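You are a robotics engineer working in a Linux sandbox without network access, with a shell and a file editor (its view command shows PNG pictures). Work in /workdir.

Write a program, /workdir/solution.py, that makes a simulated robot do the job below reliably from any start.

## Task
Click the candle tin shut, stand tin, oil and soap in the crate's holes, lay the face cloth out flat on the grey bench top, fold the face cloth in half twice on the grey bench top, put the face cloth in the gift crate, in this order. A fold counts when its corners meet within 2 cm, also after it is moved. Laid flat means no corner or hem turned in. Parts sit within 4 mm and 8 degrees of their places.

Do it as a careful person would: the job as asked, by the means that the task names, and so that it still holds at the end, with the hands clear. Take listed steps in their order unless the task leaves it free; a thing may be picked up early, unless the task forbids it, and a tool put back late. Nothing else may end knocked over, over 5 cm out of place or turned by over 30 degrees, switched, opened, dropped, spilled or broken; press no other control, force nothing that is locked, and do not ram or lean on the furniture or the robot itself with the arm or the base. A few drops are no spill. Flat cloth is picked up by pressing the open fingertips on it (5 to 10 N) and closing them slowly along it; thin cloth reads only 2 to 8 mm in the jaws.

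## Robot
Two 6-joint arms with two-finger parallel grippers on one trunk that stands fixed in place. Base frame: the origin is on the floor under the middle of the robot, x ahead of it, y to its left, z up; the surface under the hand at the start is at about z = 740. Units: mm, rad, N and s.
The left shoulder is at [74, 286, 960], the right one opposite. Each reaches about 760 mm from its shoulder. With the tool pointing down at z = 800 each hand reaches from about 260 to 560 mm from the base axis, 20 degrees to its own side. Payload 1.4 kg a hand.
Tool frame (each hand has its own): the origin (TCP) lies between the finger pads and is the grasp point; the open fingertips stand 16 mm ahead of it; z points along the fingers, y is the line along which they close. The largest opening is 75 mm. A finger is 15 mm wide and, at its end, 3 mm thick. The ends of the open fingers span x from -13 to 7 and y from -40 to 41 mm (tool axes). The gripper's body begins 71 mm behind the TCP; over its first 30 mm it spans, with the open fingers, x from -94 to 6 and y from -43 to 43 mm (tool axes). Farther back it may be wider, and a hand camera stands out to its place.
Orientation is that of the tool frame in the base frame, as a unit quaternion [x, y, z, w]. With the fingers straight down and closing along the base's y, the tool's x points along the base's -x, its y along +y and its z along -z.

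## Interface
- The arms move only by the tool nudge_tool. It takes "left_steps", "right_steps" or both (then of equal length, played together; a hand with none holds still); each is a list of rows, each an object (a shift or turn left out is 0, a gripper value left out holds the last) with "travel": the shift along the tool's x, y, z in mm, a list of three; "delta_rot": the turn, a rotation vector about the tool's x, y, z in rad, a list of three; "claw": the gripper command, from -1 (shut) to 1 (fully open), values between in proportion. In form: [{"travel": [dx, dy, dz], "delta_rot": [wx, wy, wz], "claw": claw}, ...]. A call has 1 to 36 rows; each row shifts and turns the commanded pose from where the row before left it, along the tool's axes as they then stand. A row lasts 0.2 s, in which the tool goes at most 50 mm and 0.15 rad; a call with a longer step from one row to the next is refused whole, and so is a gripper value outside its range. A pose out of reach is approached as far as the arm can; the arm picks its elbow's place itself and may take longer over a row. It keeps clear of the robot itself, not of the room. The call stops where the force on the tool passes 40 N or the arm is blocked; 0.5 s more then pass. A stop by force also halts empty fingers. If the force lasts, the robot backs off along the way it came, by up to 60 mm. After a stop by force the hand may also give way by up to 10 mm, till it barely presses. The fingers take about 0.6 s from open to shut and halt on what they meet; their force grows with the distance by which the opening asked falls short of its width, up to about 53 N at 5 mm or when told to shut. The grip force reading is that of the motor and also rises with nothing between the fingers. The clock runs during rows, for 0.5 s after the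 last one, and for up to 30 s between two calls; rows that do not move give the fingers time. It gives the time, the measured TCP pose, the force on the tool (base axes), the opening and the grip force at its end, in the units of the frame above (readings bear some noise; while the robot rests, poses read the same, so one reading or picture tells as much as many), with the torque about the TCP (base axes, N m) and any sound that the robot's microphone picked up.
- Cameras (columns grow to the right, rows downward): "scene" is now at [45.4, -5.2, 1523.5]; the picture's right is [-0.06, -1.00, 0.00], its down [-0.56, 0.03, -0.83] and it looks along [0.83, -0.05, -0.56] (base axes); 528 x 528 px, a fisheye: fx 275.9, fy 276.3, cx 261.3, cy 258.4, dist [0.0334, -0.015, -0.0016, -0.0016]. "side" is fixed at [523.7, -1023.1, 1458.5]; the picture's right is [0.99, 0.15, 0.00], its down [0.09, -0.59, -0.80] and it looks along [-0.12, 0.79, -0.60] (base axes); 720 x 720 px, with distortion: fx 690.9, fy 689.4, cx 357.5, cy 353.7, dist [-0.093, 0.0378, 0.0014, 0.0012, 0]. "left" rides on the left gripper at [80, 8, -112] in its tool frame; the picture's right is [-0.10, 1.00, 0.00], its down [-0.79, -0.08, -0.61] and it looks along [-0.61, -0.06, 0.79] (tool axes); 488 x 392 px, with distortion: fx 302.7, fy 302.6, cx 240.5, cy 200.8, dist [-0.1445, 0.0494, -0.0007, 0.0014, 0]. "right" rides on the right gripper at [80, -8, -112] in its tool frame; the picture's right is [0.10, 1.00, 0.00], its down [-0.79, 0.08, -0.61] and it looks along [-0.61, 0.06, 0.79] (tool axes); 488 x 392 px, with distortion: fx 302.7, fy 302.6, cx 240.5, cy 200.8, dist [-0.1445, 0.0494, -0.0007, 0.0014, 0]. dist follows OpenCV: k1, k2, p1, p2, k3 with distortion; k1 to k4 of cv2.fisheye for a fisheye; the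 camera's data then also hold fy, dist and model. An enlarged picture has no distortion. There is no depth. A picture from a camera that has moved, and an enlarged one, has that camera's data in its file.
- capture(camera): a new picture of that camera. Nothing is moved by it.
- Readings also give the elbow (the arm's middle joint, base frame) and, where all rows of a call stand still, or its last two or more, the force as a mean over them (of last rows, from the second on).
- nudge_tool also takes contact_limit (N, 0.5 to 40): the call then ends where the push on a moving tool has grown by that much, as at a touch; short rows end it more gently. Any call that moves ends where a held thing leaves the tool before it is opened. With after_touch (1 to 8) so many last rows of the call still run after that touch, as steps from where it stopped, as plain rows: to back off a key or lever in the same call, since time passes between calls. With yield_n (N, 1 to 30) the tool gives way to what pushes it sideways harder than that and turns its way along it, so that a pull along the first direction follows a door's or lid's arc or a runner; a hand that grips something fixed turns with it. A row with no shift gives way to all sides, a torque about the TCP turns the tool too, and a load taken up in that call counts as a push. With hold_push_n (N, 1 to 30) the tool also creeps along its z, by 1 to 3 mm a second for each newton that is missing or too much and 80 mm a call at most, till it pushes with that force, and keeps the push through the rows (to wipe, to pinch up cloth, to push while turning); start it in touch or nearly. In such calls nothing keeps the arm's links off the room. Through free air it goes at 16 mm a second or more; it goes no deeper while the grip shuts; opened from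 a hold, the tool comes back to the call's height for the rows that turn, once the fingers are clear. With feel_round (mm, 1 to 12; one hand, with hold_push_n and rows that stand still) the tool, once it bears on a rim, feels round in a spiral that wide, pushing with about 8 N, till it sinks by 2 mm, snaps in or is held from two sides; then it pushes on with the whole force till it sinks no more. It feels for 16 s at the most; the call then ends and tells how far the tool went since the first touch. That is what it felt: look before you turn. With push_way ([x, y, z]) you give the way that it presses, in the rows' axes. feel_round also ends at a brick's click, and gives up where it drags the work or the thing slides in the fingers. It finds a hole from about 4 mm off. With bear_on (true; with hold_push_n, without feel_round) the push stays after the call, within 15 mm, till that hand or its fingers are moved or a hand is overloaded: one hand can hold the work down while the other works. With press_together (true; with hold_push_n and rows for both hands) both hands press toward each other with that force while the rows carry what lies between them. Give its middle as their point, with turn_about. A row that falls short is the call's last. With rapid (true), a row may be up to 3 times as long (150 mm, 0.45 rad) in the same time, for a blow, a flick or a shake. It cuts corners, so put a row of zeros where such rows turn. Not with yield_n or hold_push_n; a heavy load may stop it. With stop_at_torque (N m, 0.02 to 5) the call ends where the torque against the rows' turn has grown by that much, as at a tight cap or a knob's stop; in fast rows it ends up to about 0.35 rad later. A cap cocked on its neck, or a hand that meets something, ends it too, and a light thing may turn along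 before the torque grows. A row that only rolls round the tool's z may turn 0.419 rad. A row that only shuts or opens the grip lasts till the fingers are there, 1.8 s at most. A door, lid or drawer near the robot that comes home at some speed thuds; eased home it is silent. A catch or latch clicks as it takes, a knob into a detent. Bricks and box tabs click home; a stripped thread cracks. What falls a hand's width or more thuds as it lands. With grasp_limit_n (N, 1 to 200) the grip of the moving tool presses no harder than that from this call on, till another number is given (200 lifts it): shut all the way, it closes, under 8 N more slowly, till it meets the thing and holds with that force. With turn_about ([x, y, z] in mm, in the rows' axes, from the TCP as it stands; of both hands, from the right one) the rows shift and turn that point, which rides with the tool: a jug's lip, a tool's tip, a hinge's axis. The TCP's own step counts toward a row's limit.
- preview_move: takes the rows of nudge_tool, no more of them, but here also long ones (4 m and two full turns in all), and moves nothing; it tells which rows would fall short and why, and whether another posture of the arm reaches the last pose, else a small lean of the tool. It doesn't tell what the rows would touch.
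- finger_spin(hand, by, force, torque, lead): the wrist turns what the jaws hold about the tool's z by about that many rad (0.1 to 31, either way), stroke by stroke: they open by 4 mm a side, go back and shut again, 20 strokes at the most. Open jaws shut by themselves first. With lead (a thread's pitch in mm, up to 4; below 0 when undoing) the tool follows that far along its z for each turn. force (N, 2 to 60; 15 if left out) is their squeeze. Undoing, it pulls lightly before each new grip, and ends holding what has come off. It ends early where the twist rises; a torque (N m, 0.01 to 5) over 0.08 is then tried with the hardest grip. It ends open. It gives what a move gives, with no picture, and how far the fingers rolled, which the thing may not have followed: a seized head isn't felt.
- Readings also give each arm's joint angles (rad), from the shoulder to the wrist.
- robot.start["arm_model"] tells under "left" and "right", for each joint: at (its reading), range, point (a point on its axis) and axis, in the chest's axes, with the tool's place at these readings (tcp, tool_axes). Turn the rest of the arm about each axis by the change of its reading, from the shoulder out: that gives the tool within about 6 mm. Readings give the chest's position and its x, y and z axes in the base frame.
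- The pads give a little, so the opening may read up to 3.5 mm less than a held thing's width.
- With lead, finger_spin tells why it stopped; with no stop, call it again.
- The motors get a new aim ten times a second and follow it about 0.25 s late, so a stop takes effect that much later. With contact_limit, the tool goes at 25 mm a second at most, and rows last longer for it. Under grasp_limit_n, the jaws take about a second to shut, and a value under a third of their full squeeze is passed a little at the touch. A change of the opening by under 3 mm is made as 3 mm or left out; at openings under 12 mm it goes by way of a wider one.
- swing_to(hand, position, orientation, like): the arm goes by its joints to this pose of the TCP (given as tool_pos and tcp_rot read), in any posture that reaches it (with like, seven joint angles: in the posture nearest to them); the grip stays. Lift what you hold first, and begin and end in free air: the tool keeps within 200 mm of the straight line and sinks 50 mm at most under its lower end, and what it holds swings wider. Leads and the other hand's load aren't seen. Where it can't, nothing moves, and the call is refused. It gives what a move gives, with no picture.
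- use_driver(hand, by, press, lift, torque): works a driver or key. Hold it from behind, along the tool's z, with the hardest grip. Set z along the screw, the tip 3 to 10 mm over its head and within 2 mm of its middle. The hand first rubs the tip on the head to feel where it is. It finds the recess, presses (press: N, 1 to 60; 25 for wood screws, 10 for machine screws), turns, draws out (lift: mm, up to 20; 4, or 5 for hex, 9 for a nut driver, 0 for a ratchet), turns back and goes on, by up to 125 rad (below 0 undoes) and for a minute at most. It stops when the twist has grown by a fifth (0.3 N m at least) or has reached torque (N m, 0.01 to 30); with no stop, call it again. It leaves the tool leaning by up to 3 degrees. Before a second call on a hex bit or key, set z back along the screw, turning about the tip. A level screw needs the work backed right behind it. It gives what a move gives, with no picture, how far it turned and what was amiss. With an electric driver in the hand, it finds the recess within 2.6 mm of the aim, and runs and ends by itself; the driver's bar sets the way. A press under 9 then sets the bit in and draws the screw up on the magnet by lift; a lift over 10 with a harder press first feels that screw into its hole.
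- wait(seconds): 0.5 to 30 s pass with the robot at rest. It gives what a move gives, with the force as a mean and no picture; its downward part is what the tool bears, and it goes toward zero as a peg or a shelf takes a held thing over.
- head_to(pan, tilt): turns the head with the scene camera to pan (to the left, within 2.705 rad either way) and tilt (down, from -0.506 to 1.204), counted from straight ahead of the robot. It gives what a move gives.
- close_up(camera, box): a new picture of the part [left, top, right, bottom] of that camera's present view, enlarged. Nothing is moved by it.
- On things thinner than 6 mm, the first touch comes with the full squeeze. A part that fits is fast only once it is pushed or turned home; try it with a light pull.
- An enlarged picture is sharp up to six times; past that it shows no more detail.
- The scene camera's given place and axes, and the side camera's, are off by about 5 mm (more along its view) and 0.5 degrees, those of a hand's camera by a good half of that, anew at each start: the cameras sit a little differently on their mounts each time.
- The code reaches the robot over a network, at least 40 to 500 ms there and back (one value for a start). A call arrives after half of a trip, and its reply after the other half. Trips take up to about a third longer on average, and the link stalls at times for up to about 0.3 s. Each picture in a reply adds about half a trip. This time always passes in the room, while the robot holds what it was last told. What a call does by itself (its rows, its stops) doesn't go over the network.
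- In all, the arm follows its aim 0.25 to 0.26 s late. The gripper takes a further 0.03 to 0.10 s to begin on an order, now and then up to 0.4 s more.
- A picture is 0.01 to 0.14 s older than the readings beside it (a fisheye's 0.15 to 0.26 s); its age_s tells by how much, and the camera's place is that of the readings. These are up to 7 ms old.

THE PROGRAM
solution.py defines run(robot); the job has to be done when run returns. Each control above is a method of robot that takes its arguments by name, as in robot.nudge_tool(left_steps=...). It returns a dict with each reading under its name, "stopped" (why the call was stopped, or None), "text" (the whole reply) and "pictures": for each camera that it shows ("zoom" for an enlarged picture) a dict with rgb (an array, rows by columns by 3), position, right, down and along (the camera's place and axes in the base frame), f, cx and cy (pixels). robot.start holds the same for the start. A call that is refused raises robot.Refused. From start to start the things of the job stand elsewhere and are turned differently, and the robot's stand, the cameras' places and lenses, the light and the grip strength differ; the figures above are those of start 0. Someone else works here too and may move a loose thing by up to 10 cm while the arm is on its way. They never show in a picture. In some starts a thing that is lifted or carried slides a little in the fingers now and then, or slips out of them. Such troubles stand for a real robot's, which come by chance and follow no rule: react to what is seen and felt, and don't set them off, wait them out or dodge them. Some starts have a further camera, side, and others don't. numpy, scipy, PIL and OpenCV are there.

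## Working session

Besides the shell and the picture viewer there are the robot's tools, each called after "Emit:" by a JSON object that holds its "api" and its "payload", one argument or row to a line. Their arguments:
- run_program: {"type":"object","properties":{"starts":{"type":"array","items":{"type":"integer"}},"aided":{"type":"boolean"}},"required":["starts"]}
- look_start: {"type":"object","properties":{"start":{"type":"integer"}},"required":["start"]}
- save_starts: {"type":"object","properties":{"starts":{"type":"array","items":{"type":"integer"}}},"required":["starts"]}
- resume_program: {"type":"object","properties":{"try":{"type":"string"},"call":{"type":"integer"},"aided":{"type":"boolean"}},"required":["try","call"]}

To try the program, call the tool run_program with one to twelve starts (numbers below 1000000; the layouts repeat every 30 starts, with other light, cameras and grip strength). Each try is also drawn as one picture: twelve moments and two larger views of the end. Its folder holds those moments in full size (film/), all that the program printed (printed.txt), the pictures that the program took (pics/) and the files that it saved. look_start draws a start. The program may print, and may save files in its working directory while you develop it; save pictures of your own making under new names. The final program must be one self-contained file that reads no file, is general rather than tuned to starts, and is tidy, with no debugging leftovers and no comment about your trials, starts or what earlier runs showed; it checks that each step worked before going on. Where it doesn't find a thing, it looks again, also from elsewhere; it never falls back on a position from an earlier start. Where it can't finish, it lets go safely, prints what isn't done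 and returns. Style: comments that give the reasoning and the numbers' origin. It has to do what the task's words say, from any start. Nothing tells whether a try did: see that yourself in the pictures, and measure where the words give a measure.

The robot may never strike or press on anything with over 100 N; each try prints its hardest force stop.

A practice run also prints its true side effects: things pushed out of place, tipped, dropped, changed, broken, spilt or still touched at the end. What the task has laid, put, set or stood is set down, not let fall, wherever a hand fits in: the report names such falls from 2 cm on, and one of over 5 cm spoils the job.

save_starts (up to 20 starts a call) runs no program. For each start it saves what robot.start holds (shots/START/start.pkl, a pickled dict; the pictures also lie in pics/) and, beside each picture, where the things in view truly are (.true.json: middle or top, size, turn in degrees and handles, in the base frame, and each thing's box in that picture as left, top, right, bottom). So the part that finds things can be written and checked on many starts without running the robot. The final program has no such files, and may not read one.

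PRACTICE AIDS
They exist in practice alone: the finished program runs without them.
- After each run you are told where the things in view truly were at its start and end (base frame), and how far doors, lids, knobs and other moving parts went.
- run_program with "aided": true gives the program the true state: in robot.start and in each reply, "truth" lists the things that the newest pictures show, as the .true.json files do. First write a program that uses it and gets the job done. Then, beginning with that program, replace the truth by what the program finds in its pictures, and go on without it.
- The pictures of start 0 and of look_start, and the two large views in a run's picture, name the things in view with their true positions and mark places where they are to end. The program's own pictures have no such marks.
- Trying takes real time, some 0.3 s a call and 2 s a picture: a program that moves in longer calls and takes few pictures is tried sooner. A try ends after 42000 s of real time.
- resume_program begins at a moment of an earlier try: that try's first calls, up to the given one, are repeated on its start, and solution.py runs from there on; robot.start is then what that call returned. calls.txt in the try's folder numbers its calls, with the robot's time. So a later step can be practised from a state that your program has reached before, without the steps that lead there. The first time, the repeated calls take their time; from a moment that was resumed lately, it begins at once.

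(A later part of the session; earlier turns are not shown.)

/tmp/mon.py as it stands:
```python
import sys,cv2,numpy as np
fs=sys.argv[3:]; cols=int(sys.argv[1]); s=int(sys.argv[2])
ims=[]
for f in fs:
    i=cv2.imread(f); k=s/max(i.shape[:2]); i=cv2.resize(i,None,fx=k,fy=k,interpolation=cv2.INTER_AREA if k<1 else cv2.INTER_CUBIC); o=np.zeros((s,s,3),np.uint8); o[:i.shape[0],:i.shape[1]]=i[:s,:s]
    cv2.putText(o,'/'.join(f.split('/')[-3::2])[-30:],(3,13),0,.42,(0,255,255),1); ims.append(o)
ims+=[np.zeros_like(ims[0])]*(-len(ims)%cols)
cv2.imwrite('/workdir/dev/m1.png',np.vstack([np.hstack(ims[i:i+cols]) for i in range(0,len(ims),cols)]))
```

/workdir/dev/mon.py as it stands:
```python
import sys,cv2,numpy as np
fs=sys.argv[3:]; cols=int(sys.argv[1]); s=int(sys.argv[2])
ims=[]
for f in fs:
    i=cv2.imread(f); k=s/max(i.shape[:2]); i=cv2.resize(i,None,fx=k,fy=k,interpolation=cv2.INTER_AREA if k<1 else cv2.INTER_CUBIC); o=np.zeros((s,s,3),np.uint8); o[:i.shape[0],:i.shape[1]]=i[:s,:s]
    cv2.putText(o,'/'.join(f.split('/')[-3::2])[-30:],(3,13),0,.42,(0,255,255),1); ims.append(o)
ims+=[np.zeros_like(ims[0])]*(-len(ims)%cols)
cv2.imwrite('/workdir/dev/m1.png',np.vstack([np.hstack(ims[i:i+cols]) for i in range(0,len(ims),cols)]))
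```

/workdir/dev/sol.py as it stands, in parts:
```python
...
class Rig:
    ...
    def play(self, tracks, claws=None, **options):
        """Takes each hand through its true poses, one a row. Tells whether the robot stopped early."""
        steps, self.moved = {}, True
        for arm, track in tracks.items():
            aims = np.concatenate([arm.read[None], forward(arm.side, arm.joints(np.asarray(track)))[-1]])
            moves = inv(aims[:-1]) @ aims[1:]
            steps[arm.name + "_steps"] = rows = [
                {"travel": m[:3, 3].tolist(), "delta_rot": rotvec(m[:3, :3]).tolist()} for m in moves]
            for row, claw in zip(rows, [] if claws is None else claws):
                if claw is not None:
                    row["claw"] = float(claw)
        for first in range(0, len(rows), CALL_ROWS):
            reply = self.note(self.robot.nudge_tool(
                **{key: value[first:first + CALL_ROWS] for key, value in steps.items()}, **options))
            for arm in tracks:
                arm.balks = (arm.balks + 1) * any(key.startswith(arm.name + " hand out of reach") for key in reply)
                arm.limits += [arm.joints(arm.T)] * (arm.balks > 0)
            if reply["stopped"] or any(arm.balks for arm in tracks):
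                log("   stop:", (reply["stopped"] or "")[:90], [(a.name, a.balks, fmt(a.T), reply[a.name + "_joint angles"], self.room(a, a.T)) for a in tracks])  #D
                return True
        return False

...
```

View /workdir/runs/045_start108/film.png

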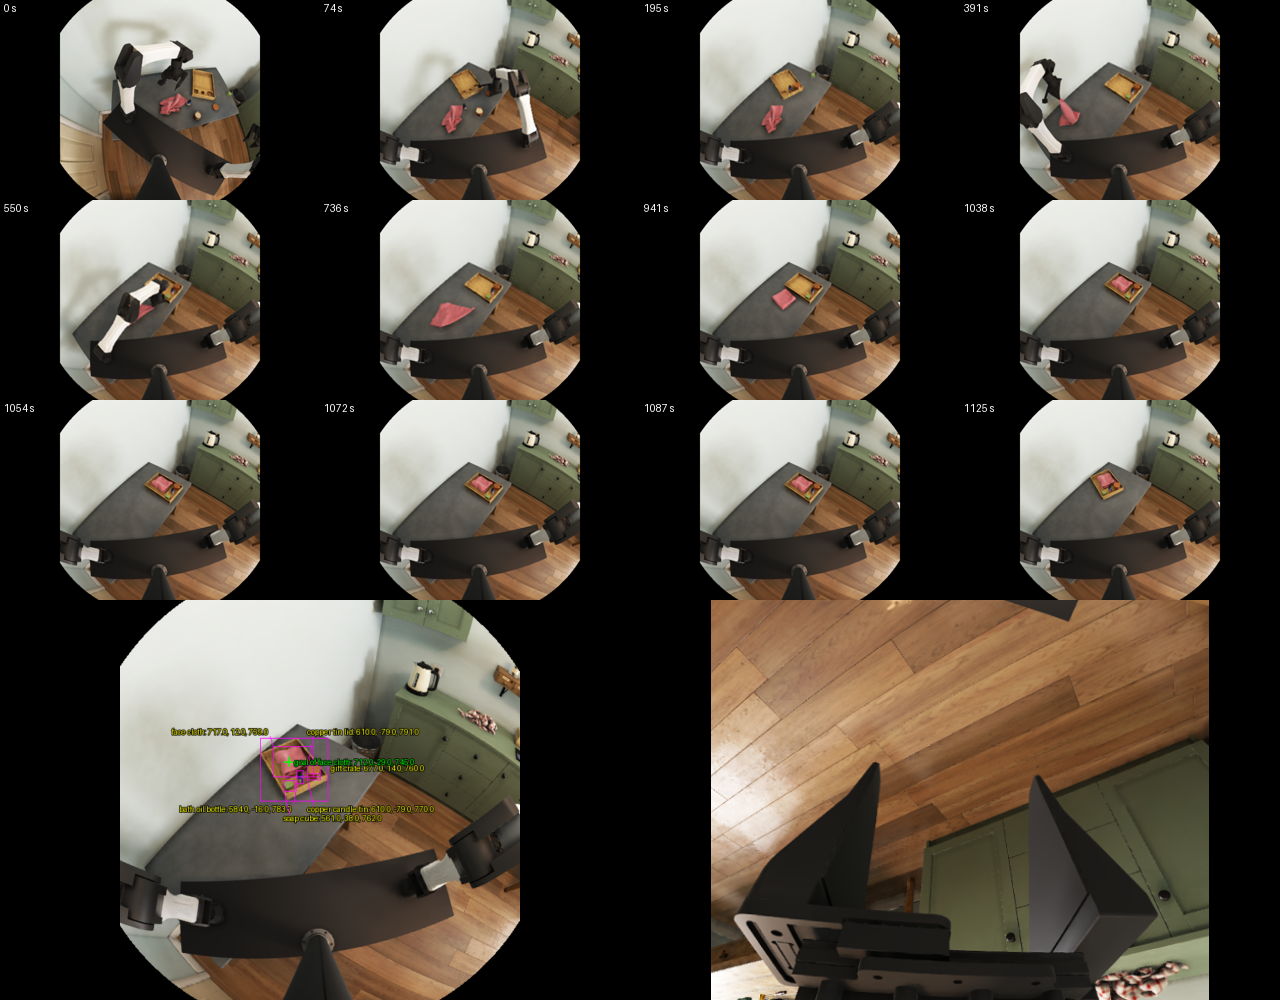

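```bash
cd /workdir; cat dev/f5.py dev/mock.py; cat src/70_folding.py
```

```text
import sys; sys.path.insert(0,'/workdir/dev')
exec(open('/workdir/dev/f4.py').read())
from util import mont
import re
exec(open('/workdir/dev/z2.py').read().split("from util import mont")[1].split("if 'z2'")[0])
look_round=lambda *a:0; log=lambda *a:0; ims=[]
def heap(rig,l):
    c=l['cloth']; C=np.array(c['own_corners'])[:,:2]; P=np.vstack([C,ring(85,0,c['centre'][:2])[:,:2]])
    o=Outline.__new__(Outline); o.rim=along_loop(cv2.convexHull(P.astype(np.float32))[:,0].astype(float)[::1],2.)[0]; o.centre=o.rim.mean(0); return o.solids()
class Got(BaseException): pass
def watch(rig,carry,*a): raise Got(carry)
def clear_cloth(rig,avoid=()): out.append('CLEAR'); rig.cloth=[]; return True
for s in eval(sys.argv[1]):
    rig,l=mock_rig(s,True); t=time.time(); out=[]; ex=[(apply(l[CRATE],CRATE.lines[0]),(200,200,120))]
    try:
        if len(rig.places)<5: rig,l=mock_rig(s,False)
        else: rigid(rig); out=[o for o in out if 'SLIDE' in o or 'CLEAR' in o]+['max tilt %d'%max(int(re.search(r' [lr](\d+)/',o)[1]) for o in out if 'SLIDE' not in o and 'CLEAR' not in o)]
        rig.cloth=heap(rig,l); c=room_costs(rig,rig.places[CRATE][None])[0]; out.append('room %.1f'%c)
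        make_room(rig); sites,costs=flat_sites(rig); m=apply(sites[0],(135,0,0))[:2]; yaw=wrap(yaw_of(sites[0])+.3,QUARTER)-.3; ex.append((apply(sites[0],HEMS),(0,0,255)))
        out.append('flat %s %.0f %.1f'%(ints(m),np.degrees(yaw),costs[0])); F=standing(m,yaw); cs=apply(F,at_height([(-148,148),(-148,-148),(148,-148),(148,148)],0))[:,:2]
        a,b,c,d=cs; ahead=F[:2,0]; room = min((apply(inv(rig.bench), at_height([a + d, b + c], 0) / 2)[:, 0].min() + BENCH[0] - 30) / (ahead @ rig.bench[:2, 0]), (c + d)[0] / 2 - 75 - 450)
        carry,drag=next(((cy,dr) for dr in list(np.arange(min(room,130),25,-25))+[0] for cy in [plan_first_fold(rig,cs,dr,-7.5)] if cy),(None,0))
        tl=lambda cy:' '.join('%s%.0f/%.0f'%(a.name[0],*np.degrees(tool_angles(h.R))[:2]) for a,h in cy.holds.items())+' %.2f'%cy.cost
        if not carry: raise Trouble('no fold 1')
        out.append('f1 drag %.0f %s'%(drag,tl(carry))); cs=np.array([c,c,d-9*F[:2,1],d])-(drag+11)*ahead
        P=apply(F,at_height([(-148,148),(-148,-148),(148,-148),(148,148)],0))[:,:2]; K=[Corner(P[k],unit(P[k-3]-P[k]),unit(P[k-1]-P[k]),QUARTER,2,0) for k in range(4)]; o=type('o',(),dict(area=CLOTH**2))
        0 and out.append('hem '+' '.join('%.1f'%c.cost if c else '-' for k in range(4) for c in [plan_hem_lay(rig,o,K[k],K[k-3],sites,costs)])+' turn '+' '.join('%.1f'%c.cost if c else '-' for k in range(4) for c in [plan_turn_over(rig,K[k],K[k-3],sites,costs)]))
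        carry,stack=plan_second_fold(rig,cs); out.append('f2 '+tl(carry)); rig.cloth=[solid(standing(stack.corners.mean(0)-75*stack.axes.sum(0),bearing(stack.axes[0])),(-78,78),(-78,78),(0,35))]
        try: stow(rig,stack)
        except Got as g: carry=g.args[0]
        out.append('st '+tl(carry))
        mv=carry.site@inv(carry.start); ax=stack.axes@mv[:2,:2].T; top=apply(mv,at_height(stack.corners[3],0))[:2]; cr=rig.places[CRATE]; tw=abs(ax[0]@cr[:2,:2])@BAY_SIZE/2-ax[0]@(top-apply(cr,BAY)[:2])
        def tr(goals,*a,**k): raise Got(goals)
        rig.travel=tr
        try: stroke(rig,top-30*ax[0]-44*ax[1],(tw+2)*ax[0],32)
        except Got as g: out.append('sq %.0f %s'%(tw,' '.join('%s%.0f'%(a.name[0],np.degrees(tool_angles(T[:3,:3]))[1]) for a,T in list(g.args[0].items())[:1])))
        except Trouble: out.append('sq NONE')
        if rig.crate_home is not None:
            rig.cloth=[solid(standing(top+tw*ax[0]-78*ax.sum(0),bearing(ax[0])),(-85,85),(-85,85),(0,16))]; c0=rig.places[CRATE]; pl=dict(rig.places); n=len(out)
            try: restore_crate(rig)
            except Trouble: out.append('NO RESTORE')
            out[n:]=['back '+','.join(o[6:] for o in out[n:])]; rig.places=pl
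        o=type('o',(),dict(centre=apply(rig.places[CRATE],BAY)[:2])); f=plan_fetch(rig,o,m); out.append('fetch '+(tl(f) if f else 'NONE'))
        if carry: ex.append((apply(carry.site,rectangle(75,75,0,(26,-8))),(0,160,0))); ex.append((apply(carry.start,rectangle(75,75,0,(20,-8))),(0,160,0)))
    except Trouble as e: out.append('TROUBLE %s'%e)
    print(s,' | '.join(out),'%.0f s'%(time.time()-t),flush=True); ims.append(draw(rig,ex,str(s)))
mont(ims,'/workdir/dev/m1.png',5,310)
__name__='x'
exec(open('/workdir/dev/layouts.py').read())
def mock_rig(s,items=False):
    S=pickle.load(open(f'/workdir/shots/{s}/start.pkl','rb'))
    class R: start=S
    rig=Rig(R); DEBUG['rig']=None; l=layout(s); rig.bench=l['bench']
    rig.places={k:v for k,v in l.items() if isinstance(k,Thing) and (items or k is CRATE)}
    if not items:
        for th in (TIN,OIL,SOAP): rig.places[th]=l[CRATE]@pose([*HOLES[th.name],5])
    for a in rig.arms: a.read=a.rest
    return rig,l


# -------------------------------------------------------- folding the cloth
MEET = 20.0                         # how near the corners have to be, from the task

# The cloth folded twice: its corners from the bottom layer up, how far each may be off, the two
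# directions that point out of it there (away from the second fold and from the first), and what it lies on.
Stack = namedtuple("Stack", "corners doubt axes floor")
FOLDED_DOUBT = np.array([(3.5, 3.0), (3.0, 3.0), (3.5, 3.0), (1.5, 1.5)])
STOWED_DOUBT = np.array([(4.5, 6.0), (4.7, 3.8), (3.5, 3.2), (1.5, 1.5)])
SETTLING = np.array([(8, -7), (5, -6), (6, -6), (0, 0)])       # how hanging from a pinch shifts its corners
# Its open end then hangs down by 73 mm. Lowered like that, the bottom layer would be tucked under.
# So it is let down outside the crate and drawn in over the wall, which turns it outward.
STOW_LIFT = [(0, 40), (10, 175)]
STOW_LAY = [(x, height, 0, x / 13) for x, height in
            [(132, 180)] * 3 + [(132, 102), (108, 80), (60, 58), (42, 46), (25, 35), (12, 27), (0, 22)]]


def edge_frame(left, right):
    return standing((left + right) / 2, bearing(left - right) - QUARTER)


def near_first(rig, outline):
    """The four corners, anticlockwise from the left end of the hem that is the easiest to fold over."""
    orders = [np.roll(outline.rim[outline.quad], -k, 0) for k in range(4)]
    yaws = np.array([yaw_of(edge_frame(a, b)) for a, b, _, _ in orders])
    return orders[np.argmin(np.minimum(folding_costs(rig, standing(outline.centre, yaws)), 9) + 0.1 * abs(yaws))]


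def plan_first_fold(rig, corners, drag, aside):
    """Draws the cloth so far towards the robot, then lifts its near hem over to the far one, in an
    arc so low that it drags no more. Held 60 mm high, the hem reaches 22 mm less far."""
    a, b, c, d = corners
    half = norm(a - b) / 2 - 16
    pinches = [Pinch((0, y * half), (0, y * (half - 4)), tilted_along(0), 36.0) for y in (1, -1)]
    lift = [(0, 30), (min(22 - drag, 0), 60)] if drag else [(22, 30)]
    lift += [(62 - drag, 75), (110 - drag, 90)]
    start, site = edge_frame(a, b) @ pose([INSET, 0, 0]), edge_frame(d, c) @ pose([-60 - drag, aside, 0])
    return plan_carry(rig, start, pinches, lift, site[None], np.zeros(1), [(-62, 74), (-22, 43), (0, 18)])


def fold_once(rig, outline, aside=-7.5):
    """Both hands carry the near hem over to the far one. The pinch drags the cloth by a varying
    amount, so each hand looks at its far corner just before the layers touch; after that they
    cling together. Gives the four corners: right below, right above, left above, left below."""
    a, b, c, d = corners = near_first(rig, outline)
    axes = ahead, left = edge_frame(d, c)[:2, :2].T
    # The second fold needs the strip's middle within about 450 mm, and all of it on the bench.
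    room = min((apply(inv(rig.bench), at_height([a + d, b + c], 0) / 2)[:, 0].min() + BENCH[0] - 30)
               / (ahead @ rig.bench[:2, 0]), (c + d)[0] / 2 - 75 - 450)
    for drag in [*np.arange(min(room, 130), 25, -25), 0]:
        if carry := plan_first_fold(rig, corners, drag, aside):
            break
    else:
        raise NoWay("the hands cannot fold the cloth where it lies")
    log("drag", drag)  #D
    below = {arm: corner - (11 + drag) * ahead for arm, corner in zip(rig.arms, (d, c))}

    def aim():
        misses = []
        for arm in rig.arms:
            view = rig.hand_view(arm)
            below[arm] = lying_corner(view, below[arm], ahead, arm.side * left)
            save_view(rig, view, "f1_hand", corner=below[arm], u=ahead, w=arm.side * left)  #D
            # The unrolled corner comes to lie about 40 mm ahead of the fingertips. The left one is
            # aimed 8 mm beyond, since stowing draws it back under the layer that will then be on top.
            lead = 40 - 8 * (arm.side > 0)
            misses.append(axes @ (below[arm] - fingertips(carry.tracks[arm][-1])[:2]) - (lead, -aside))
        misses = np.array(misses)
        misses[:, 1] = misses[:, 1].mean()      # the hem does not stretch
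        log("aim", misses.ravel())  #D
        return dict(zip(rig.arms, misses @ axes))

    watch(rig, carry, "f1", edge_frame(d, c) @ pose([-drag, 0, 0]), (a, b, c, d))  #D
    carry.run(aim).let_go(UNROLL)
    rig.real_corners = list(below.values())
    pairs = []
    for arm, view in zip(rig.arms, look_down(rig, {arm: at_height(xy, TABLE + 12) for arm, xy in below.items()})):
        out = np.array([ahead, arm.side * left])
        envelope = lying_corner(view, below[arm], *out, 14)
        above = top_corner(view, envelope, *out, 14) + 2 * ahead       # its rounded edge reads that much short
        # Where the lower layer does not stick out, it lies where it was seen before.
        hidden = out @ (envelope - above) < 3
        pairs.append([above, envelope + (hidden * np.minimum(out @ (below[arm] - envelope), 0)) @ out])
        save_view(rig, view, "f1_down", corner=below[arm], u=out[0], w=out[1], found=pairs[-1], envelope=envelope)  #D
    log("pairs", ints(np.diff(pairs, axis=1)[:, 0] @ axes.T))  #D
    if norm(np.diff(pairs, axis=1)).max() > MEET + 1:
        raise Trouble("the corners of the first fold do not meet")
    return np.array(pairs[1][::-1] + pairs[0])


def plan_second_fold(rig, corners, inside=68.0):
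    """Plans to carry the strip's left end over to the right one, and gives the Stack to be expected."""
    taken = corners[2:].mean(0)
    yaw = bearing(corners[:2].mean(0) - taken)
    axes = turn(2, yaw)[:2, :2].T
    inset = 18 + ((corners[2:] - taken) @ axes[0]).min()
    # The strip is dragged a little, and its unrolled end comes to lie 26 mm farther from the
    # fingertips than it was. It is aimed 2 mm short and 8 mm aside: the top layer creeps out when it
    # is stowed, and the lower corners can only be seen where they stand out from under it.
    still = corners[:2] + (-7.5, 3) @ axes
    start = standing(taken, yaw) @ pose([inset, -inside, 0])
    site = standing(still.mean(0), yaw) @ pose([-28 - inset, -8 - inside, 0])
    span = norm((site - start)[:2, 3])
    lift = [(0.1 * span, 30), (0.28 * span, 0.29 * span), (0.5 * span, 0.4 * span)]
    lay = [(-0.28 * span, 0.29 * span + 15), (-0.1 * span, 55), (0, 30)]
    carry = plan_carry(rig, start, [Pinch((0, 0), (0, 0), tilted_along(0), 48.0)], lift, site[None], np.zeros(1), lay)
    if carry is None:
        raise NoWay("no hand can fold the cloth again where it lies")
    # The inner layer has the shorter way round the fold, and comes out 21 mm longer.
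    inner = (axes @ (corners[2] - corners[3]) * (-1, 1) + (21, 0)) @ axes
    return carry, Stack(np.vstack([still, still.mean(0) + np.outer((0.5, -0.5), inner)]), FOLDED_DOUBT, axes, TABLE)


def fold_again(rig, corners):
    """Gives the Stack as seen, and the chance that its corners meet."""
    carry, stack = plan_second_fold(rig, corners)
    watch(rig, carry, "f2", standing(corners[0], yaw_of(carry.start)))  #D
    carry.run().let_go((12, 0, 4), 44.0)
    return inspect(rig, stack, (0, 0, 1, 1))


def sight_stack(rig, stack):
    """Where the folded cloth's top corner is, and the corner of all its layers together."""
    outline, out = look_at_cloth(rig, 4, stack.floor), stack.axes.sum(0)
    extent = np.ptp(outline.rim @ stack.axes.T, axis=0)
    log("extent", extent, outline.area / CLOTH ** 2)  #D
    trace(rig, "after")  #D
    if abs(extent - CLOTH / 2).max() > 45:
        raise Trouble("the cloth does not lie folded in four")
    within_crate = abs(apply(inv(rig.places[CRATE]), at_height(outline.rim, 0))[:, :2]) < (CRATE.X + 6, CRATE.Y + 6)
    if stack.floor > TABLE + 1 and not within_crate.all():
        raise Trouble("the cloth does not lie within the crate")
    guess, height = outline.rim[np.argmax(outline.rim @ out)], stack.floor - TABLE + 3.5 * LAYER
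    point = at_height(guess - 8 * out, stack.floor + 15)
    # The right hand has measured the lower corners, so it sees best how the upper ones lie to them.
    arm = min(rig.arms, key=lambda arm: overhead(rig, arm, point, rig.other(arm).rest)[1] + 15 * arm.side)
    view, = look_down(rig, {arm: point})
    rim = Outline(view, 4, stack.floor).rim
    outermost = rim[np.argmax(rim @ out - 0.5 * np.maximum(norm(rim - guess) - 30, 0))]
    envelope = lying_corner(view, outermost, *stack.axes, height)
    top = top_corner(view, envelope, *stack.axes, height)
    save_view(rig, view, "q_down", envelope=envelope, top=top, u=stack.axes[0], w=stack.axes[1], stack=tuple(stack), idx=DEBUG.get("idx"), arm=arm.name, extent=extent, guess=guess)  #D
    return top, envelope


def judge(stack, envelope):
    """Of the ways in which the corners may lie, those that fill the envelope: gives the Stack that
    they make on average, and the share of them in which all four corners meet."""
    ways = stack.corners @ stack.axes.T + stack.doubt * np.random.default_rng(6).normal(size=(40000, 4, 2))
    misfit = norm(ways.max(1) - stack.axes @ envelope) / 2.5
    weights = np.exp(-misfit ** 2 / 2) + 1e-9
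    meet = norm(ways[:, :, None] - ways[:, None]).max((1, 2)) < MEET
    corners = np.average(ways, 0, weights) @ stack.axes
    return stack._replace(corners=corners), weights @ meet / (weights.sum() + 2)


def inspect(rig, stack, moved=(1, 1, 1, 1)):
    """Looks at the folded cloth, whose `moved` layers go by where its top one is seen. Gives it as
    seen, and the chance that its corners meet."""
    rig.real_corners = [stack.corners[3]]
    top, envelope = sight_stack(rig, stack)
    stack, chance = judge(stack._replace(corners=stack.corners + np.outer(moved, top - stack.corners[3])), envelope)
    log("CHANCE", chance, ints((stack.corners - top) @ stack.axes.T), "env", ints(stack.axes @ (envelope - top)))  #D
    return stack, chance


def stow_start(stack):
    """One wide pinch takes all four layers, in a ridge along the second fold."""
    return standing(stack.corners.mean(0) - (95, 66) @ stack.axes, bearing(stack.axes[0]), stack.floor + 12)


def bay_sites(crates):
    """The three sites in a crate's bay: one for each wall that the cloth may come in over."""
    return crates[..., None, :, :] @ pose(BAY, turn(2, np.arange(1, 4) * QUARTER)) @ pose([-20, 0, 0])


def plan_stow(rig, stack):
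    start, sites = stow_start(stack), bay_sites(rig.places[CRATE])
    return plan_carry(rig, start, [Pinch((0, 0), (0, 0), tilted_along(0), WIDE_OPEN)], STOW_LIFT,
                      sites, swerve(start, sites) / 20, STOW_LAY)


def stowing_costs(rig, stack, crates):
    """Roughly what stowing would cost with the crate at each of these poses."""
    start, frames = stow_start(stack), stations(bay_sites(crates), [STOW_LAY[0], STOW_LAY[3], STOW_LAY[-1]])
    best = np.full(len(crates), np.inf)
    for arm, (R, penalty) in product(rig.arms, tilted_along(0)):
        first, swing = holding(arm, start, (0, 0), R, 0.0)
        if np.isfinite(swing) and arm.leeway(first) > 7:
            T, cost = holding(arm, frames, (0, 0), R, 1.0, 0.0, 0.16)
            near_wall = gap(arm.body(T, 20.0), [rig.wall()]) < (14, 14, WALL_ROOM + 8)
            cost = np.where(near_wall | (arm.leeway(T) < 15), np.inf, cost) @ (0.15, 0.15, 1)
            best = np.minimum(best, penalty + swing + (cost + swerve(start, frames[..., -1, :, :]) / 20).min(-1))
    return best


def stow(rig, stack):
    """Puts the folded cloth in the crate's bay, and gives the Stack to be expected there. At full
    stretch the hand has to swing while it lays the cloth down, so the crate is slid nearer first."""
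    for enough in (0.36, 0.6, np.inf, None):
        look_round(rig, [])
        carry, goals = plan_stow(rig, stack), nearby_crates(rig)
        if enough is None or carry and carry.cost < enough:
            break
        goals = goals[np.argsort(beyond_reach(goals, [BAY], 540), kind="stable")[:1200]]
        costs = stowing_costs(rig, stack, goals)
        costs[(rows_needed(rig.places[CRATE], goals, 20) < 2) | (costs > (carry.cost - 0.15 if carry else 9))] = np.inf
        log("stow slide", carry and carry.cost, costs.min())  #D
        if not plan_drag(rig, goals, 6 * costs):
            break
        with rig.attempt():
            slide_crate(rig, goals, 6 * costs)
    if carry is None:
        raise NoWay("no hand can carry the folded cloth to the crate")
    watch(rig, carry, "st", carry.start)  #D
    carry.run().press_open()
    moved = carry.site @ inv(carry.start)
    corners = apply(moved, at_height(stack.corners + SETTLING @ stack.axes, 0))[:, :2]
    return Stack(corners, STOWED_DOUBT, stack.axes @ moved[:2, :2].T, carry.site[2, 3])


def square_up(rig, stack):
    """Layers that stick out beyond the top one at the open end are evened out as in a stack of
    paper: the cloth is slid against the crate's wall. Gives the chance that the corners meet."""
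    stack, chance = inspect(rig, stack)
    out, aside = stack.axes
    for _ in range(2):
        top, crate = stack.corners[3], rig.places[CRATE]
        proud = (stack.corners - top) @ out
        if chance > 0.95 or proud.max() < 9:
            break
        to_wall = abs(out @ crate[:2, :2]) @ BAY_SIZE / 2 - out @ (top - apply(crate, BAY)[:2])
        rewatch(rig, stack, 0, to_wall)  #D
        # The top layer trails the aim, and stops some 7 mm short of the wall; pushed on, it would curl up.
        with rig.attempt():
            stroke(rig, top - 30 * out - 44 * aside, (to_wall + 3) * out, stack.floor - TABLE + 4.5 * LAYER, 3.5)
            stack = stack._replace(corners=stack.corners + np.outer(to_wall - 7 - np.maximum(proud - 7, 0), out),
                                   doubt=stack.doubt * (0.6, 1))
        stack, chance = inspect(rig, stack)
    return chance
```

```bash
cd /workdir; p=runs/045_start108/pics; python3 dev/mon.py 4 400 $p/463_zoom.png $p/466_zoom.png $p/470_zoom.png $p/473_zoom.png $p/477_zoom.png $p/480_zoom.png $p/483_zoom.png $p/486_zoom.png; ls $p | grep png | tail -62 | head -22 | tr '\n' ' '; sed -n 375,408p runs/045_start108/calls.txt | sed 's/ s / /; s/nudge_tool/N/' | tr '\n' ';'
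```

```text
371_zoom.png 382_scene.png 383_zoom.png 393_scene.png 394_zoom.png 405_zoom.png 406_scene.png 407_scene.png 408_zoom.png 418_scene.png 419_zoom.png 426_left.png 427_right.png 432_zoom.png 433_zoom.png 443_scene.png 444_zoom.png 447_zoom.png 450_zoom.png 451_scene.png 462_scene.png 463_zoom.png 375 862.2 close_up;376 868.8 N;377 870.4 N;378 878.8 N;379 880.5 N;380 882.8 N;381 884.0 wait;382 884.2 capture;383 884.4 capture;384 886.2 N;385 889.4 N;386 896.0 N;387 897.2 wait;388 897.4 close_up;389 897.6 close_up;390 902.9 N;391 904.5 N;392 913.0 N;393 914.6 N;394 917.7 N;395 920.9 N;396 925.6 N;397 926.8 wait;398 927.0 capture;399 927.2 close_up;400 932.4 N;401 933.6 wait;402 933.7 close_up;403 938.9 N;404 940.1 wait;405 940.2 close_up;406 940.8 capture;407 952.0 N;408 953.7 N;
```

View /workdir/dev/m1.png

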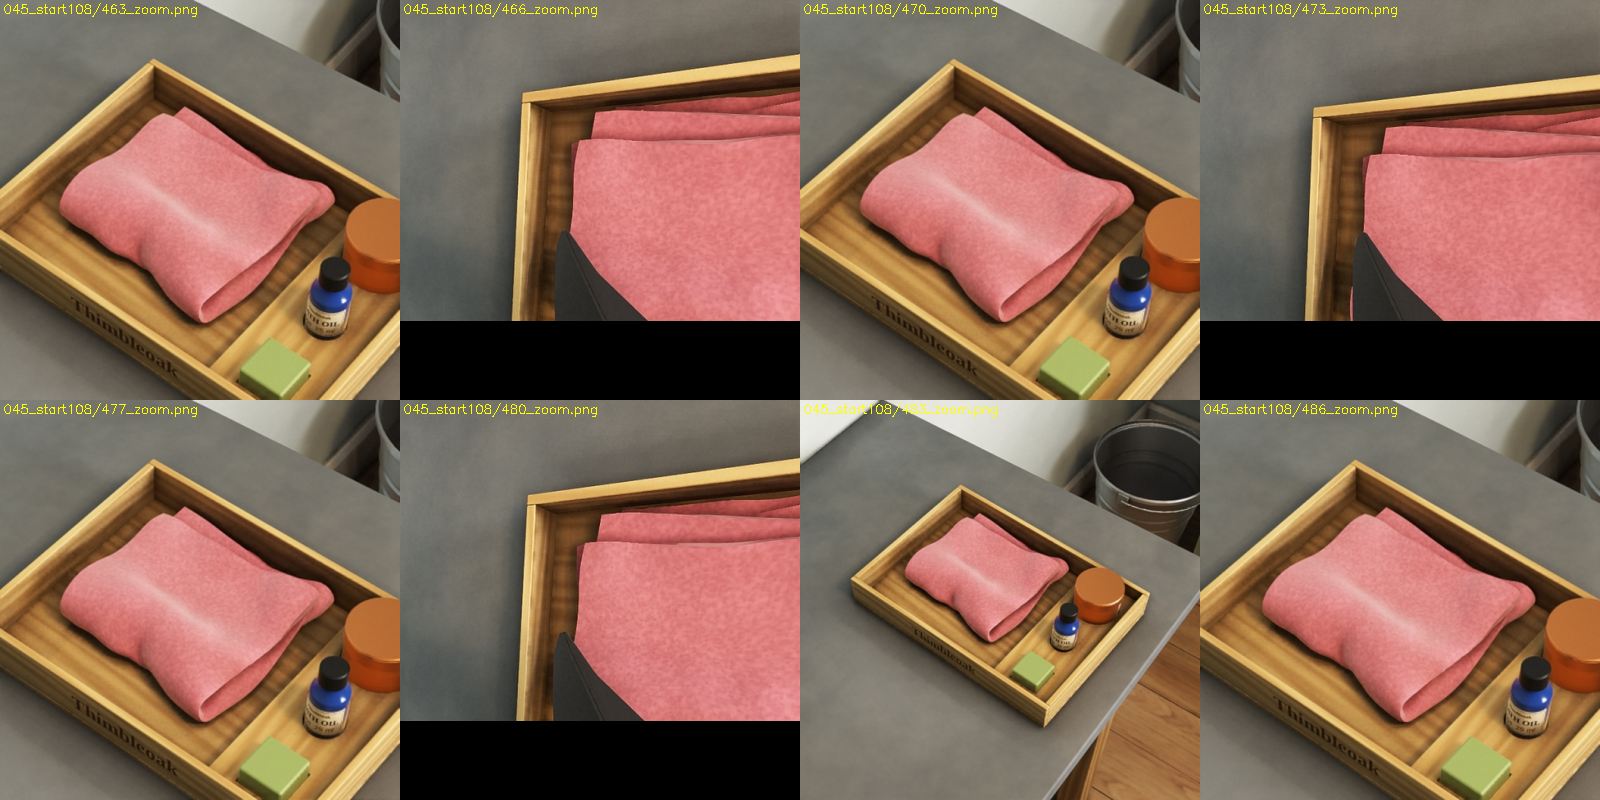

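```bash
cd /workdir; cat dev/f4.py | head -40; cat dev/z2.py | head -30; cat src/45_finding.py | sed -n 1,175p | grep -n "^def \|^class "; cat runs/045_start108/pics/483_zoom.json; grep -n "def layout" -A14 dev/layouts.py; ls shots | tr '\n' ' '
```

```text
exec(open('/workdir/dev/mock.py').read())
import sys
def carry_to(rig,thing,plan,deliver):
    tilt=np.degrees(tool_angles(plan.give[:3,:3])[1]); arm=plan.arm; n=''
    if deliver is not set_down:
        arm.held,arm.grip,arm.opening=thing,inv(plan.give),2*thing.radius; del rig.places[thing]
        ways=entries(rig,arm,plan.target,10 if thing is LID else 17); n='w%d'%(len(ways) if norm((ways[0][0]-ways[0][1])[:3,3])>1 else 0); arm.held=None; arm.opening=75.
    out.append('%s%s %s%.0f/%.1f %s'%('move '*(deliver is set_down),thing.name,arm.name[0],tilt,plan.cost,n))
    if deliver is put_lid_on: rig.lid_on=rig.tin_shut=True; rig.places[TIN]=rig.places.pop(OPEN_TIN)
    else: rig.places[thing]=plan.target
def slide_crate(rig,goals,costs,clearing=np.inf):
    drag=plan_drag(rig,goals,costs,clearing)
    if drag is None: raise NoWay('slide')
    if drag.cloth_met: return clear_cloth(rig,swept(drag.path))
    if drag.blocking: return move_thing(rig, drag.blocking[0], rig.places[drag.blocking[0]][:3, 3], swept(drag.path))
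    seated=[t for t in (TIN,OIL,SOAP) if is_seated(rig,t)]; c=rig.places[CRATE]; rig.crate_home=c if rig.crate_home is None else rig.crate_home
    out.append('SLIDE %s %s %.0f'%(drag.arm.name[0],ints((drag.path[-1]-c)[:2,3]),np.degrees(wrap(yaw_of(drag.path[-1])-yaw_of(c)))))
    rig.places[CRATE]=drag.path[-1]; rig.places.update({t:seat_of(rig,t) for t in seated})
def rigid(rig):
    for _ in range(12):
        todo=[t for t in (TIN,OIL,SOAP) if not is_seated(rig,t)]
        if not todo: break
        cover_tin(rig) if not rig.lid_on else stand_in_hole(rig,todo[0])
if sys.argv[0].endswith('f4.py'):
  for s in eval(sys.argv[1]):
    rig,l=mock_rig(s,True); t=time.time(); out=[]
    if len(rig.places)<5: print(s,'missing',[k.name for k in rig.places]); continue
    try: rigid(rig)
    except Trouble as e: out.append('TROUBLE %s'%e)
    print(s,' | '.join(out),'%.0f s'%(time.time()-t),flush=True)
import sys; sys.path.insert(0,'/workdir/dev')
exec(open('/workdir/dev/mock.py').read())
from util import mont
def draw(rig,extra=(),note=''):
    im=np.full((300,390,3),255,np.uint8); P=lambda p:np.int32(np.c_[195-np.asarray(p)[:,1]/4.2,250-np.asarray(p)[:,0]/4.2])
    poly=lambda p,c:cv2.polylines(im,[P(p)],True,c,1,cv2.LINE_AA)
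    poly(apply(rig.bench,rectangle(*BENCH,0)),(0,0,0))
    for s in (1,-1):
        for r in (490,630): poly(ring(r,0,arm_base(s)[:2]),(200,200,200))
    for x,y,yaw,a,b,*_ in rig.cloth: poly((x,y)+rectangle(a,b,0)[:,:2]@turn(2,yaw)[:2,:2].T,(255,120,120))
    for x,y,yaw,a,b,*_ in OWN_BODY: poly((x,y)+rectangle(a,b,0)[:,:2]@turn(2,yaw)[:2,:2].T,(90,90,90))
    for l in CRATE.lines: poly(apply(rig.places[CRATE],l),(160,110,0))
    for p,c in extra: poly(p,c)
    cv2.putText(im,note,(4,16),0,.55,(0,0,0)); return im
if 'z2' in sys.argv[0]:
  log=lambda *a:0; ims=[]
  for s in map(int,sys.argv[1:]):
    rig,l=mock_rig(s,False)
    try: sites,costs=flat_sites(rig); ex=[(apply(sites[0],at_height(SQUARE,0)),(0,0,255))]
    except Trouble: ex=[];costs=[99]
    ims.append(draw(rig,ex,'%d %.1f'%(s,costs[0])))
  mont(ims,'/workdir/dev/m1.png',4,390)
9:def evidence_for(rig, view, thing):
23:def postures(rig, thing, spot, lying):
33:def locate(rig, view, thing, guesses, reach, height=0.0, least=0.52):
49:def sightings(rig, view, thing):
56:def identify(rig, view, zoom, wanted):
75:def look_by_hand(rig, arm, wanted):
79:def lookouts(rig, points):
100:def still_there(rig, view, thing):
110:def track_crate(rig):
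127:def seat_of(rig, thing):
131:def is_seated(rig, thing):
135:def shows_in_hole(rig, thing):
149:def look_round(rig, wanted):
{"position": [24.8, -10.6, 1489.8], "right": [-0.1481, -0.989, 0.0], "down": [-0.8321, 0.1246, -0.5405], "along": [0.5345, -0.0801, -0.8413], "f": 1040.5, "cx": 215.2, "cy": 370.5, "age_s": 0.193}9:def layout(s):
10-    T=truth_of(s); out={}
11-    b=T.get('grey bench top_top') or {3:dict(top=[473,0,740],yaw=-90),24:dict(top=[441,158,740],yaw=-45)}[s%30]; out['bench']=standing(b['top'],np.radians(b['yaw']+90))
12-    for k,th in (('gift crate',CRATE),('copper candle tin',OPEN_TIN),('bath oil bottle',OIL),('soap cube',SOAP),('copper tin lid',LID)):
13-        if k in T: out[th]=standing(T[k]['centre'],np.radians(T[k]['yaw']))
14-    out['cloth']=T['face cloth']; return out
15-def px(p): p=np.asarray(p)[...,:2]; return np.int32(np.stack([155-p[...,1]/5.2,215-p[...,0]/5.2],-1)*8)
16-def draw(l,s):
17-    im=np.full((235,310,3),255,np.uint8)
18-    def poly(P,c,fill=False):
19-        (cv2.fillPoly(im,[px(P)],c,cv2.LINE_AA,3) if fill else cv2.polylines(im,[px(P)],True,c,1,cv2.LINE_AA,3))
20-    poly(apply(l['bench'],rectangle(*BENCH,0)),(215,215,215),True); poly(rectangle(113,402,0,(48,0)),(0,0,0))
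21-    for sd in (1,-1): poly(ring(636,0,(60,300*sd)),(150,150,255)); poly(ring(490,0,(60,300*sd)),(200,200,255))
22-    for line in CRATE.lines: poly(apply(l[CRATE],line),(40,90,140))
23-    for th,c in ((OPEN_TIN,(0,60,200)),(LID,(0,150,255)),(OIL,(255,0,0)),(SOAP,(0,170,0))):
0 1 10 11 12 13 14 15 16 17 18 19 2 20 21 22 23 24 25 26 27 28 29 3 30 31 32 33 34 35 36 37 38 39 4 5 6 7 8 9 
```

```bash
cd /workdir; cat src/45_finding.py; sed -n 1,60p src/20_camera.py
```

```text
# ------------------------------------------------- finding the small things
LYING = pose(0 * UP, turn(1, np.pi / 2))
TURNED = np.array([15, 15, 0, 0, 0, 0.3])       # how a cube of unknown turn may be off
PLACED = np.array([4, 4, 3, 0.015, 0.015, 0.03])        # how a known thing may be off for a hand's camera


def evidence_for(rig, view, thing):
    """+1 where a pixel has the thing's colour, -1 on the bare bench, 0 where it tells nothing."""
    found, per_mm = view.mask(thing.colour), view.focal[0] / (view.eye[2] - TABLE)
    if thing.colour == "copper":        # the crate's wood and the floor are of much the same colour
        crate = grown(view.silhouette(CRATE.bodies(rig.places[CRATE])), 2)
        found = np.where(crate, view.mask("dark copper"), found & view.over_bench(8))
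    if thing in (OPEN_TIN, TIN, OIL):   # wax, labels and the bottle's cap
        trim = view.mask("cream") & view.over_bench(0) | view.mask("black") & (thing is OIL)
        found = found | (trim & grown(found, 25 * per_mm))
    others = [body for other, T in rig.places.items() if other is not thing and other.colour == thing.colour
              for body in other.bodies(T)]
    return 1.0 * (found & view.over_bench(60) & ~view.silhouette(others)) - view.mask("grey")


def postures(rig, thing, spot, lying):
    """The ways in which a thing may rest, on the bench or the crate's floor, with its middle at a
    spot. Colour doesn't tell its ends apart, so `lying` (1 to 4) names a quarter of the directions."""
    floor = TABLE + CRATE.FLOOR * (distance(spot, swept([rig.places[CRATE]])) < -10)
    if lying:
        yaws = (lying + np.arange(4) / 4) * np.pi / 2
        return [standing(spot, yaw, floor + thing.radius) @ LYING @ pose(-thing.middle) for yaw in yaws]
    return [standing(spot, yaw, floor) for yaw in ((0, 0.52, -0.52) if thing.square else (0,))]


def locate(rig, view, thing, guesses, reach, height=0.0, least=0.52):
    """The fit of a thing that rests within `reach` mm of one of the guesses, or None. Close up, its
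    size also tells its height, which may seem off by `height` mm."""
    evidence = evidence_for(rig, view, thing)
    T, score = max((slide_onto(view, evidence, thing, T, reach) for T in guesses), key=lambda found: found[1])
    if score < 0.4:
        log("locate", thing.name, fmt(T), "score", score)  #D
        return None
    spread = (0, 15, 15, 0.3, 0, 0) if lean_of(T) > 0.6 else TURNED if thing.square else LEVEL
    spread = np.add(spread, height * np.r_[abs(T[2, :3]), 0, 0, 0])
    fit = fit_edges(view, thing, T, spread, rig.things(but=[thing]), evidence, 8)
    log("locate", thing.name, fmt(fit.T), "score", score, "share", fit.share)  #D
    merit = (fit.share + score) / 2
    return fit._replace(share=merit) if fit.share > 0.27 and merit > least else None


def sightings(rig, view, thing):
    """The middles of the largest patches of a thing's colour that are no other thing's."""
    found, _ = blobs(cv2.morphologyEx(np.uint8(evidence_for(rig, view, thing) > 0), cv2.MORPH_OPEN, np.ones((2, 2))))
    spots = [(area, view.on_level(centre, TABLE + thing.height / 2)) for area, centre, _ in found[:4]]
    return [spot for area, spot in spots if area > 0.5 * (thing.radius * view.scale(spot)) ** 2]


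def identify(rig, view, zoom, wanted):
    """Looks closely, by `zoom`, at each patch of the wanted things' colours and notes what it is.
    A thing counts as tipped over only if that fits clearly better."""
    for thing in wanted:
        for spot in [] if thing in rig.places else sightings(rig, view, thing):
            kinds = [kind for kind in wanted if kind.colour == thing.colour and kind not in rig.places]
            if not kinds or distance(spot, rig.things(but=[CRATE])) < 10:
                continue
            close = zoom(spot, 85)
            fits = []
            for lying, kind in product(range(5), kinds):
                if not lying or kind in (TIN, OIL) and max([0] + [merit for merit, _, _ in fits]) < 0.75:
                    fit = locate(rig, close, kind, postures(rig, kind, spot, lying), 35)
                    fits += [(fit.share - 0.1 * (lying > 0), kind, fit.T)] if fit else []
            if fits:
                _, kind, T = max(fits, key=lambda found: found[0])
                rig.places[kind] = T


def look_by_hand(rig, arm, wanted):
    identify(rig, rig.hand_view(arm), lambda spot, half: rig.hand_close_view(arm, spot, half), wanted)


def lookouts(rig, points):
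    """Yields hands and poses from which the most of the points not yet seen show above the fingers."""
    rng, n, choices = np.random.default_rng(3), 1500, []
    for arm in rig.arms:
        way = rng.uniform(-1.2, 1.2, n)
        tcp = at_height(arm_base(arm.side)[:2] + rng.uniform(180, 520, (n, 1)) * heading(way),
                        TABLE + rng.uniform(150, 280, n))
        T = pose(tcp, tool(way + rng.uniform(-1.9, 1.9, n), rng.uniform(-0.3, 0.3, n)))
        T = T[arm.slack(T) > 0.15]
        T = T[rig.room(arm, T, WIDE_OPEN, rig.other(arm).rest) > 35]
        local = apply(inv(T @ arm.mount), points)
        across, down = local[..., 0] / local[..., 2], local[..., 1] / local[..., 2]
        choices += zip([arm] * len(T), T, (abs(across) < 0.65) & (down > -0.52) & (down < 0) & (local[..., 2] > 0))
    unseen = np.ones(len(points), bool)
    for _ in range(6):
        arm, T, seen = max(choices, key=lambda choice: (choice[2] & unseen).sum())
        if (seen & unseen).any():
            unseen &= ~seen
            yield arm, T


def still_there(rig, view, thing):
    """Whether a thing is where it was; one that the view doesn't show is taken to be."""
    T = rig.places[thing]
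    corners = np.vstack(thing.bodies(T))
    if view.hidden(corners[::5], OWN_BODY + rig.things(but=[thing, CRATE])).mean() > 0.3:
        return True
    found, score = slide_onto(view, evidence_for(rig, view, thing), thing, T, 12)
    return score > 0.3 and norm((found - T)[:3, 3]) < 10


def track_crate(rig):
    """Notes where the crate now stands; what stands in its holes goes with it."""
    old = rig.places[CRATE]
    seated = [thing for thing in (TIN, OIL, SOAP) if is_seated(rig, thing)]
    kept = {thing: inv(old) @ rig.places.pop(thing) for thing in seated}
    try:
        view = rig.close_view(old[:3, 3], 230)
        evidence, contents = wood_evidence(view, 40), [s for thing, T in kept.items() for s in thing.solids(old @ T)]
        fit = fit_edges(view, CRATE, old, LEVEL, rig.things(but=[CRATE]) + contents + rig.cloth, evidence, 8)
        if fit.share < 0.6:
            fit = find_crate(rig, near=old)[0]
        rig.places[CRATE] = standing(fit.T[:2, 3], yaw_of(fit.T))
        log("crate", fmt(fit.T), fit.share, "moved", (fit.T - old)[:2, 3])  #D
    finally:
        rig.places.update({thing: rig.places[CRATE] @ T for thing, T in kept.items()})


def seat_of(rig, thing):
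    return rig.places[CRATE] @ pose(at_height(HOLES[thing.name], CRATE.FLOOR))


def is_seated(rig, thing):
    return thing.name in HOLES and thing in rig.places and norm((rig.places[thing] - seat_of(rig, thing))[:3, 3]) < 0.5


def shows_in_hole(rig, thing):
    """Whether the head sees a thing standing in its hole. Blue and green tell that by themselves.
    Copper is much like the wood, so there its share of matching edges and half that of its colour
    are added: they come to over 0.7 for a filled hole, and to under 0.57 for an empty one."""
    seat = seat_of(rig, thing)
    view = rig.close_view(seat[:3, 3], 200)
    found, colour = slide_onto(view, evidence_for(rig, view, thing), thing, seat, 9)
    fit = fit_edges(view, thing, seat, PLACED / 2, rig.things(but=[thing]), None, 3)
    log("in hole", thing.name, fit.share, colour, (found - seat)[:3, 3])  #D
    if thing is not TIN and colour > 0.33:
        return norm((found - seat)[:3, 3]) < 7
    return fit.share + colour / 2 > 0.6 and norm((fit.T - seat)[:3, 3]) < 6


def look_round(rig, wanted):
    """Brings the places of the crate and of the wanted things up to date, since someone may have
    moved them. What the head cannot see, the hands look for. Gives the things that are not found."""
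    rig.park()
    track_crate(rig)
    view = rig.overview()
    rig.cloth = Outline(view).solids()
    for thing in wanted:
        if thing in rig.places and not is_seated(rig, thing) and not still_there(rig, view, thing):
            del rig.places[thing]
    identify(rig, view, rig.close_view, wanted)
    rig.places.update({thing: seat_of(rig, thing) for thing in wanted
                       if thing.name in HOLES and thing not in rig.places and shows_in_hole(rig, thing)})
    if set(wanted) - set(rig.places):
        grid = np.stack(np.meshgrid(*[np.arange(30 - half, half - 20, 40) for half in BENCH]), -1).reshape(-1, 2)
        points = apply(rig.bench, at_height(grid, 5))
        points = points[np.min([norm(points - arm_base(side)) for side in (1, -1)], 0) < 780]
        sight = points + np.linspace(0.03, 0.3, 20)[:, None, None] * (view.eye - points)
        behind = distance(sight, OWN_BODY + rig.things() + rig.cloth).min(0) < 30
        for arm, T in lookouts(rig, points[behind]):
            rig.travel({arm: T, rig.other(arm): rig.other(arm).rest}, WIDE_OPEN)
            look_by_hand(rig, arm, wanted)
            if not set(wanted) - set(rig.places):
                break
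    return [thing for thing in wanted if thing not in rig.places]


# ----------------------------------------------------------------- cameras
# Hue range (degrees) and least strength of each colour, in log-chroma about the bench's grey:
# that takes out the cameras' casts and the shading.
COLOURS = {"pink": (-25, 12, 0.2), "copper": (14, 44, 0.3), "wood": (30, 56, 0.25),
           "dark copper": (14, 31, 0.4), "green": (58, 125, 0.16), "blue": (-165, -110, 0.3)}


def camera_pose(picture):
    return pose(picture["position"], np.array([picture["right"], picture["down"], picture["along"]], float).T)


def depth_in(mask):
    """Each pixel's distance from the outside of a mask."""
    return cv2.distanceTransform(mask.astype(np.uint8), cv2.DIST_L2, 5)


def grown(mask, pixels):
    return depth_in(~mask) <= pixels


def blobs(mask):
    """The connected parts of a mask as (area, centre, label), largest first, and the labels' image."""
    n, labels, stats, centres = cv2.connectedComponentsWithStats(mask.astype(np.uint8))
    return sorted([(stats[i, 4], centres[i], i) for i in range(1, n)], key=lambda b: -b[0]), labels


def painted(outlines, shape):
    mask = np.zeros(shape, np.uint8)
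    for corners in outlines:
        hull = cv2.convexHull(np.clip(corners, -2e4, 2e4).astype(np.float32))
        cv2.fillConvexPoly(mask, np.round(hull * 8).astype(np.int32), 1, shift=3)
    return mask > 0


class View:
    """A picture with the true pose T of its camera, whose axes are right, down and along.
    `screens` are convex bodies, each given by its corners, that hide what lies behind them."""

    def __init__(self, picture, T, bench=None, screens=()):
        self.rgb = np.asarray(picture["rgb"], np.float32)
        self.shape, self.size = self.rgb.shape[:2], np.array(self.rgb.shape[1::-1])
        self.focal = np.array([picture["f"], picture.get("fy", picture["f"])], float)
        self.centre = np.array([picture["cx"], picture["cy"]]) - 0.5       # from a pixel's corner to its middle
        self.fisheye = picture.get("model") == "fisheye"
        k = np.asarray(picture.get("dist", np.zeros(5)), float)
        self.radial = np.r_[k[[3, 2, 1, 0]] if self.fisheye else k[[4, 1, 0]], 1]
        self.tangential = np.zeros(2) if self.fisheye else k[[3, 2]]
        self.T, self.bench, self.screens = T, bench, list(screens)

    @property
    def eye(self):
        return self.T[:3, 3]

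    def distort(self, xy):
        r2 = np.minimum((xy ** 2).sum(-1, keepdims=True), 2.5)      # the polynomial holds only so far out
        return xy * (np.polyval(self.radial, r2) + 2 * (xy @ self.tangential)[..., None]) + self.tangential * r2

    def pixels(self, points):
```

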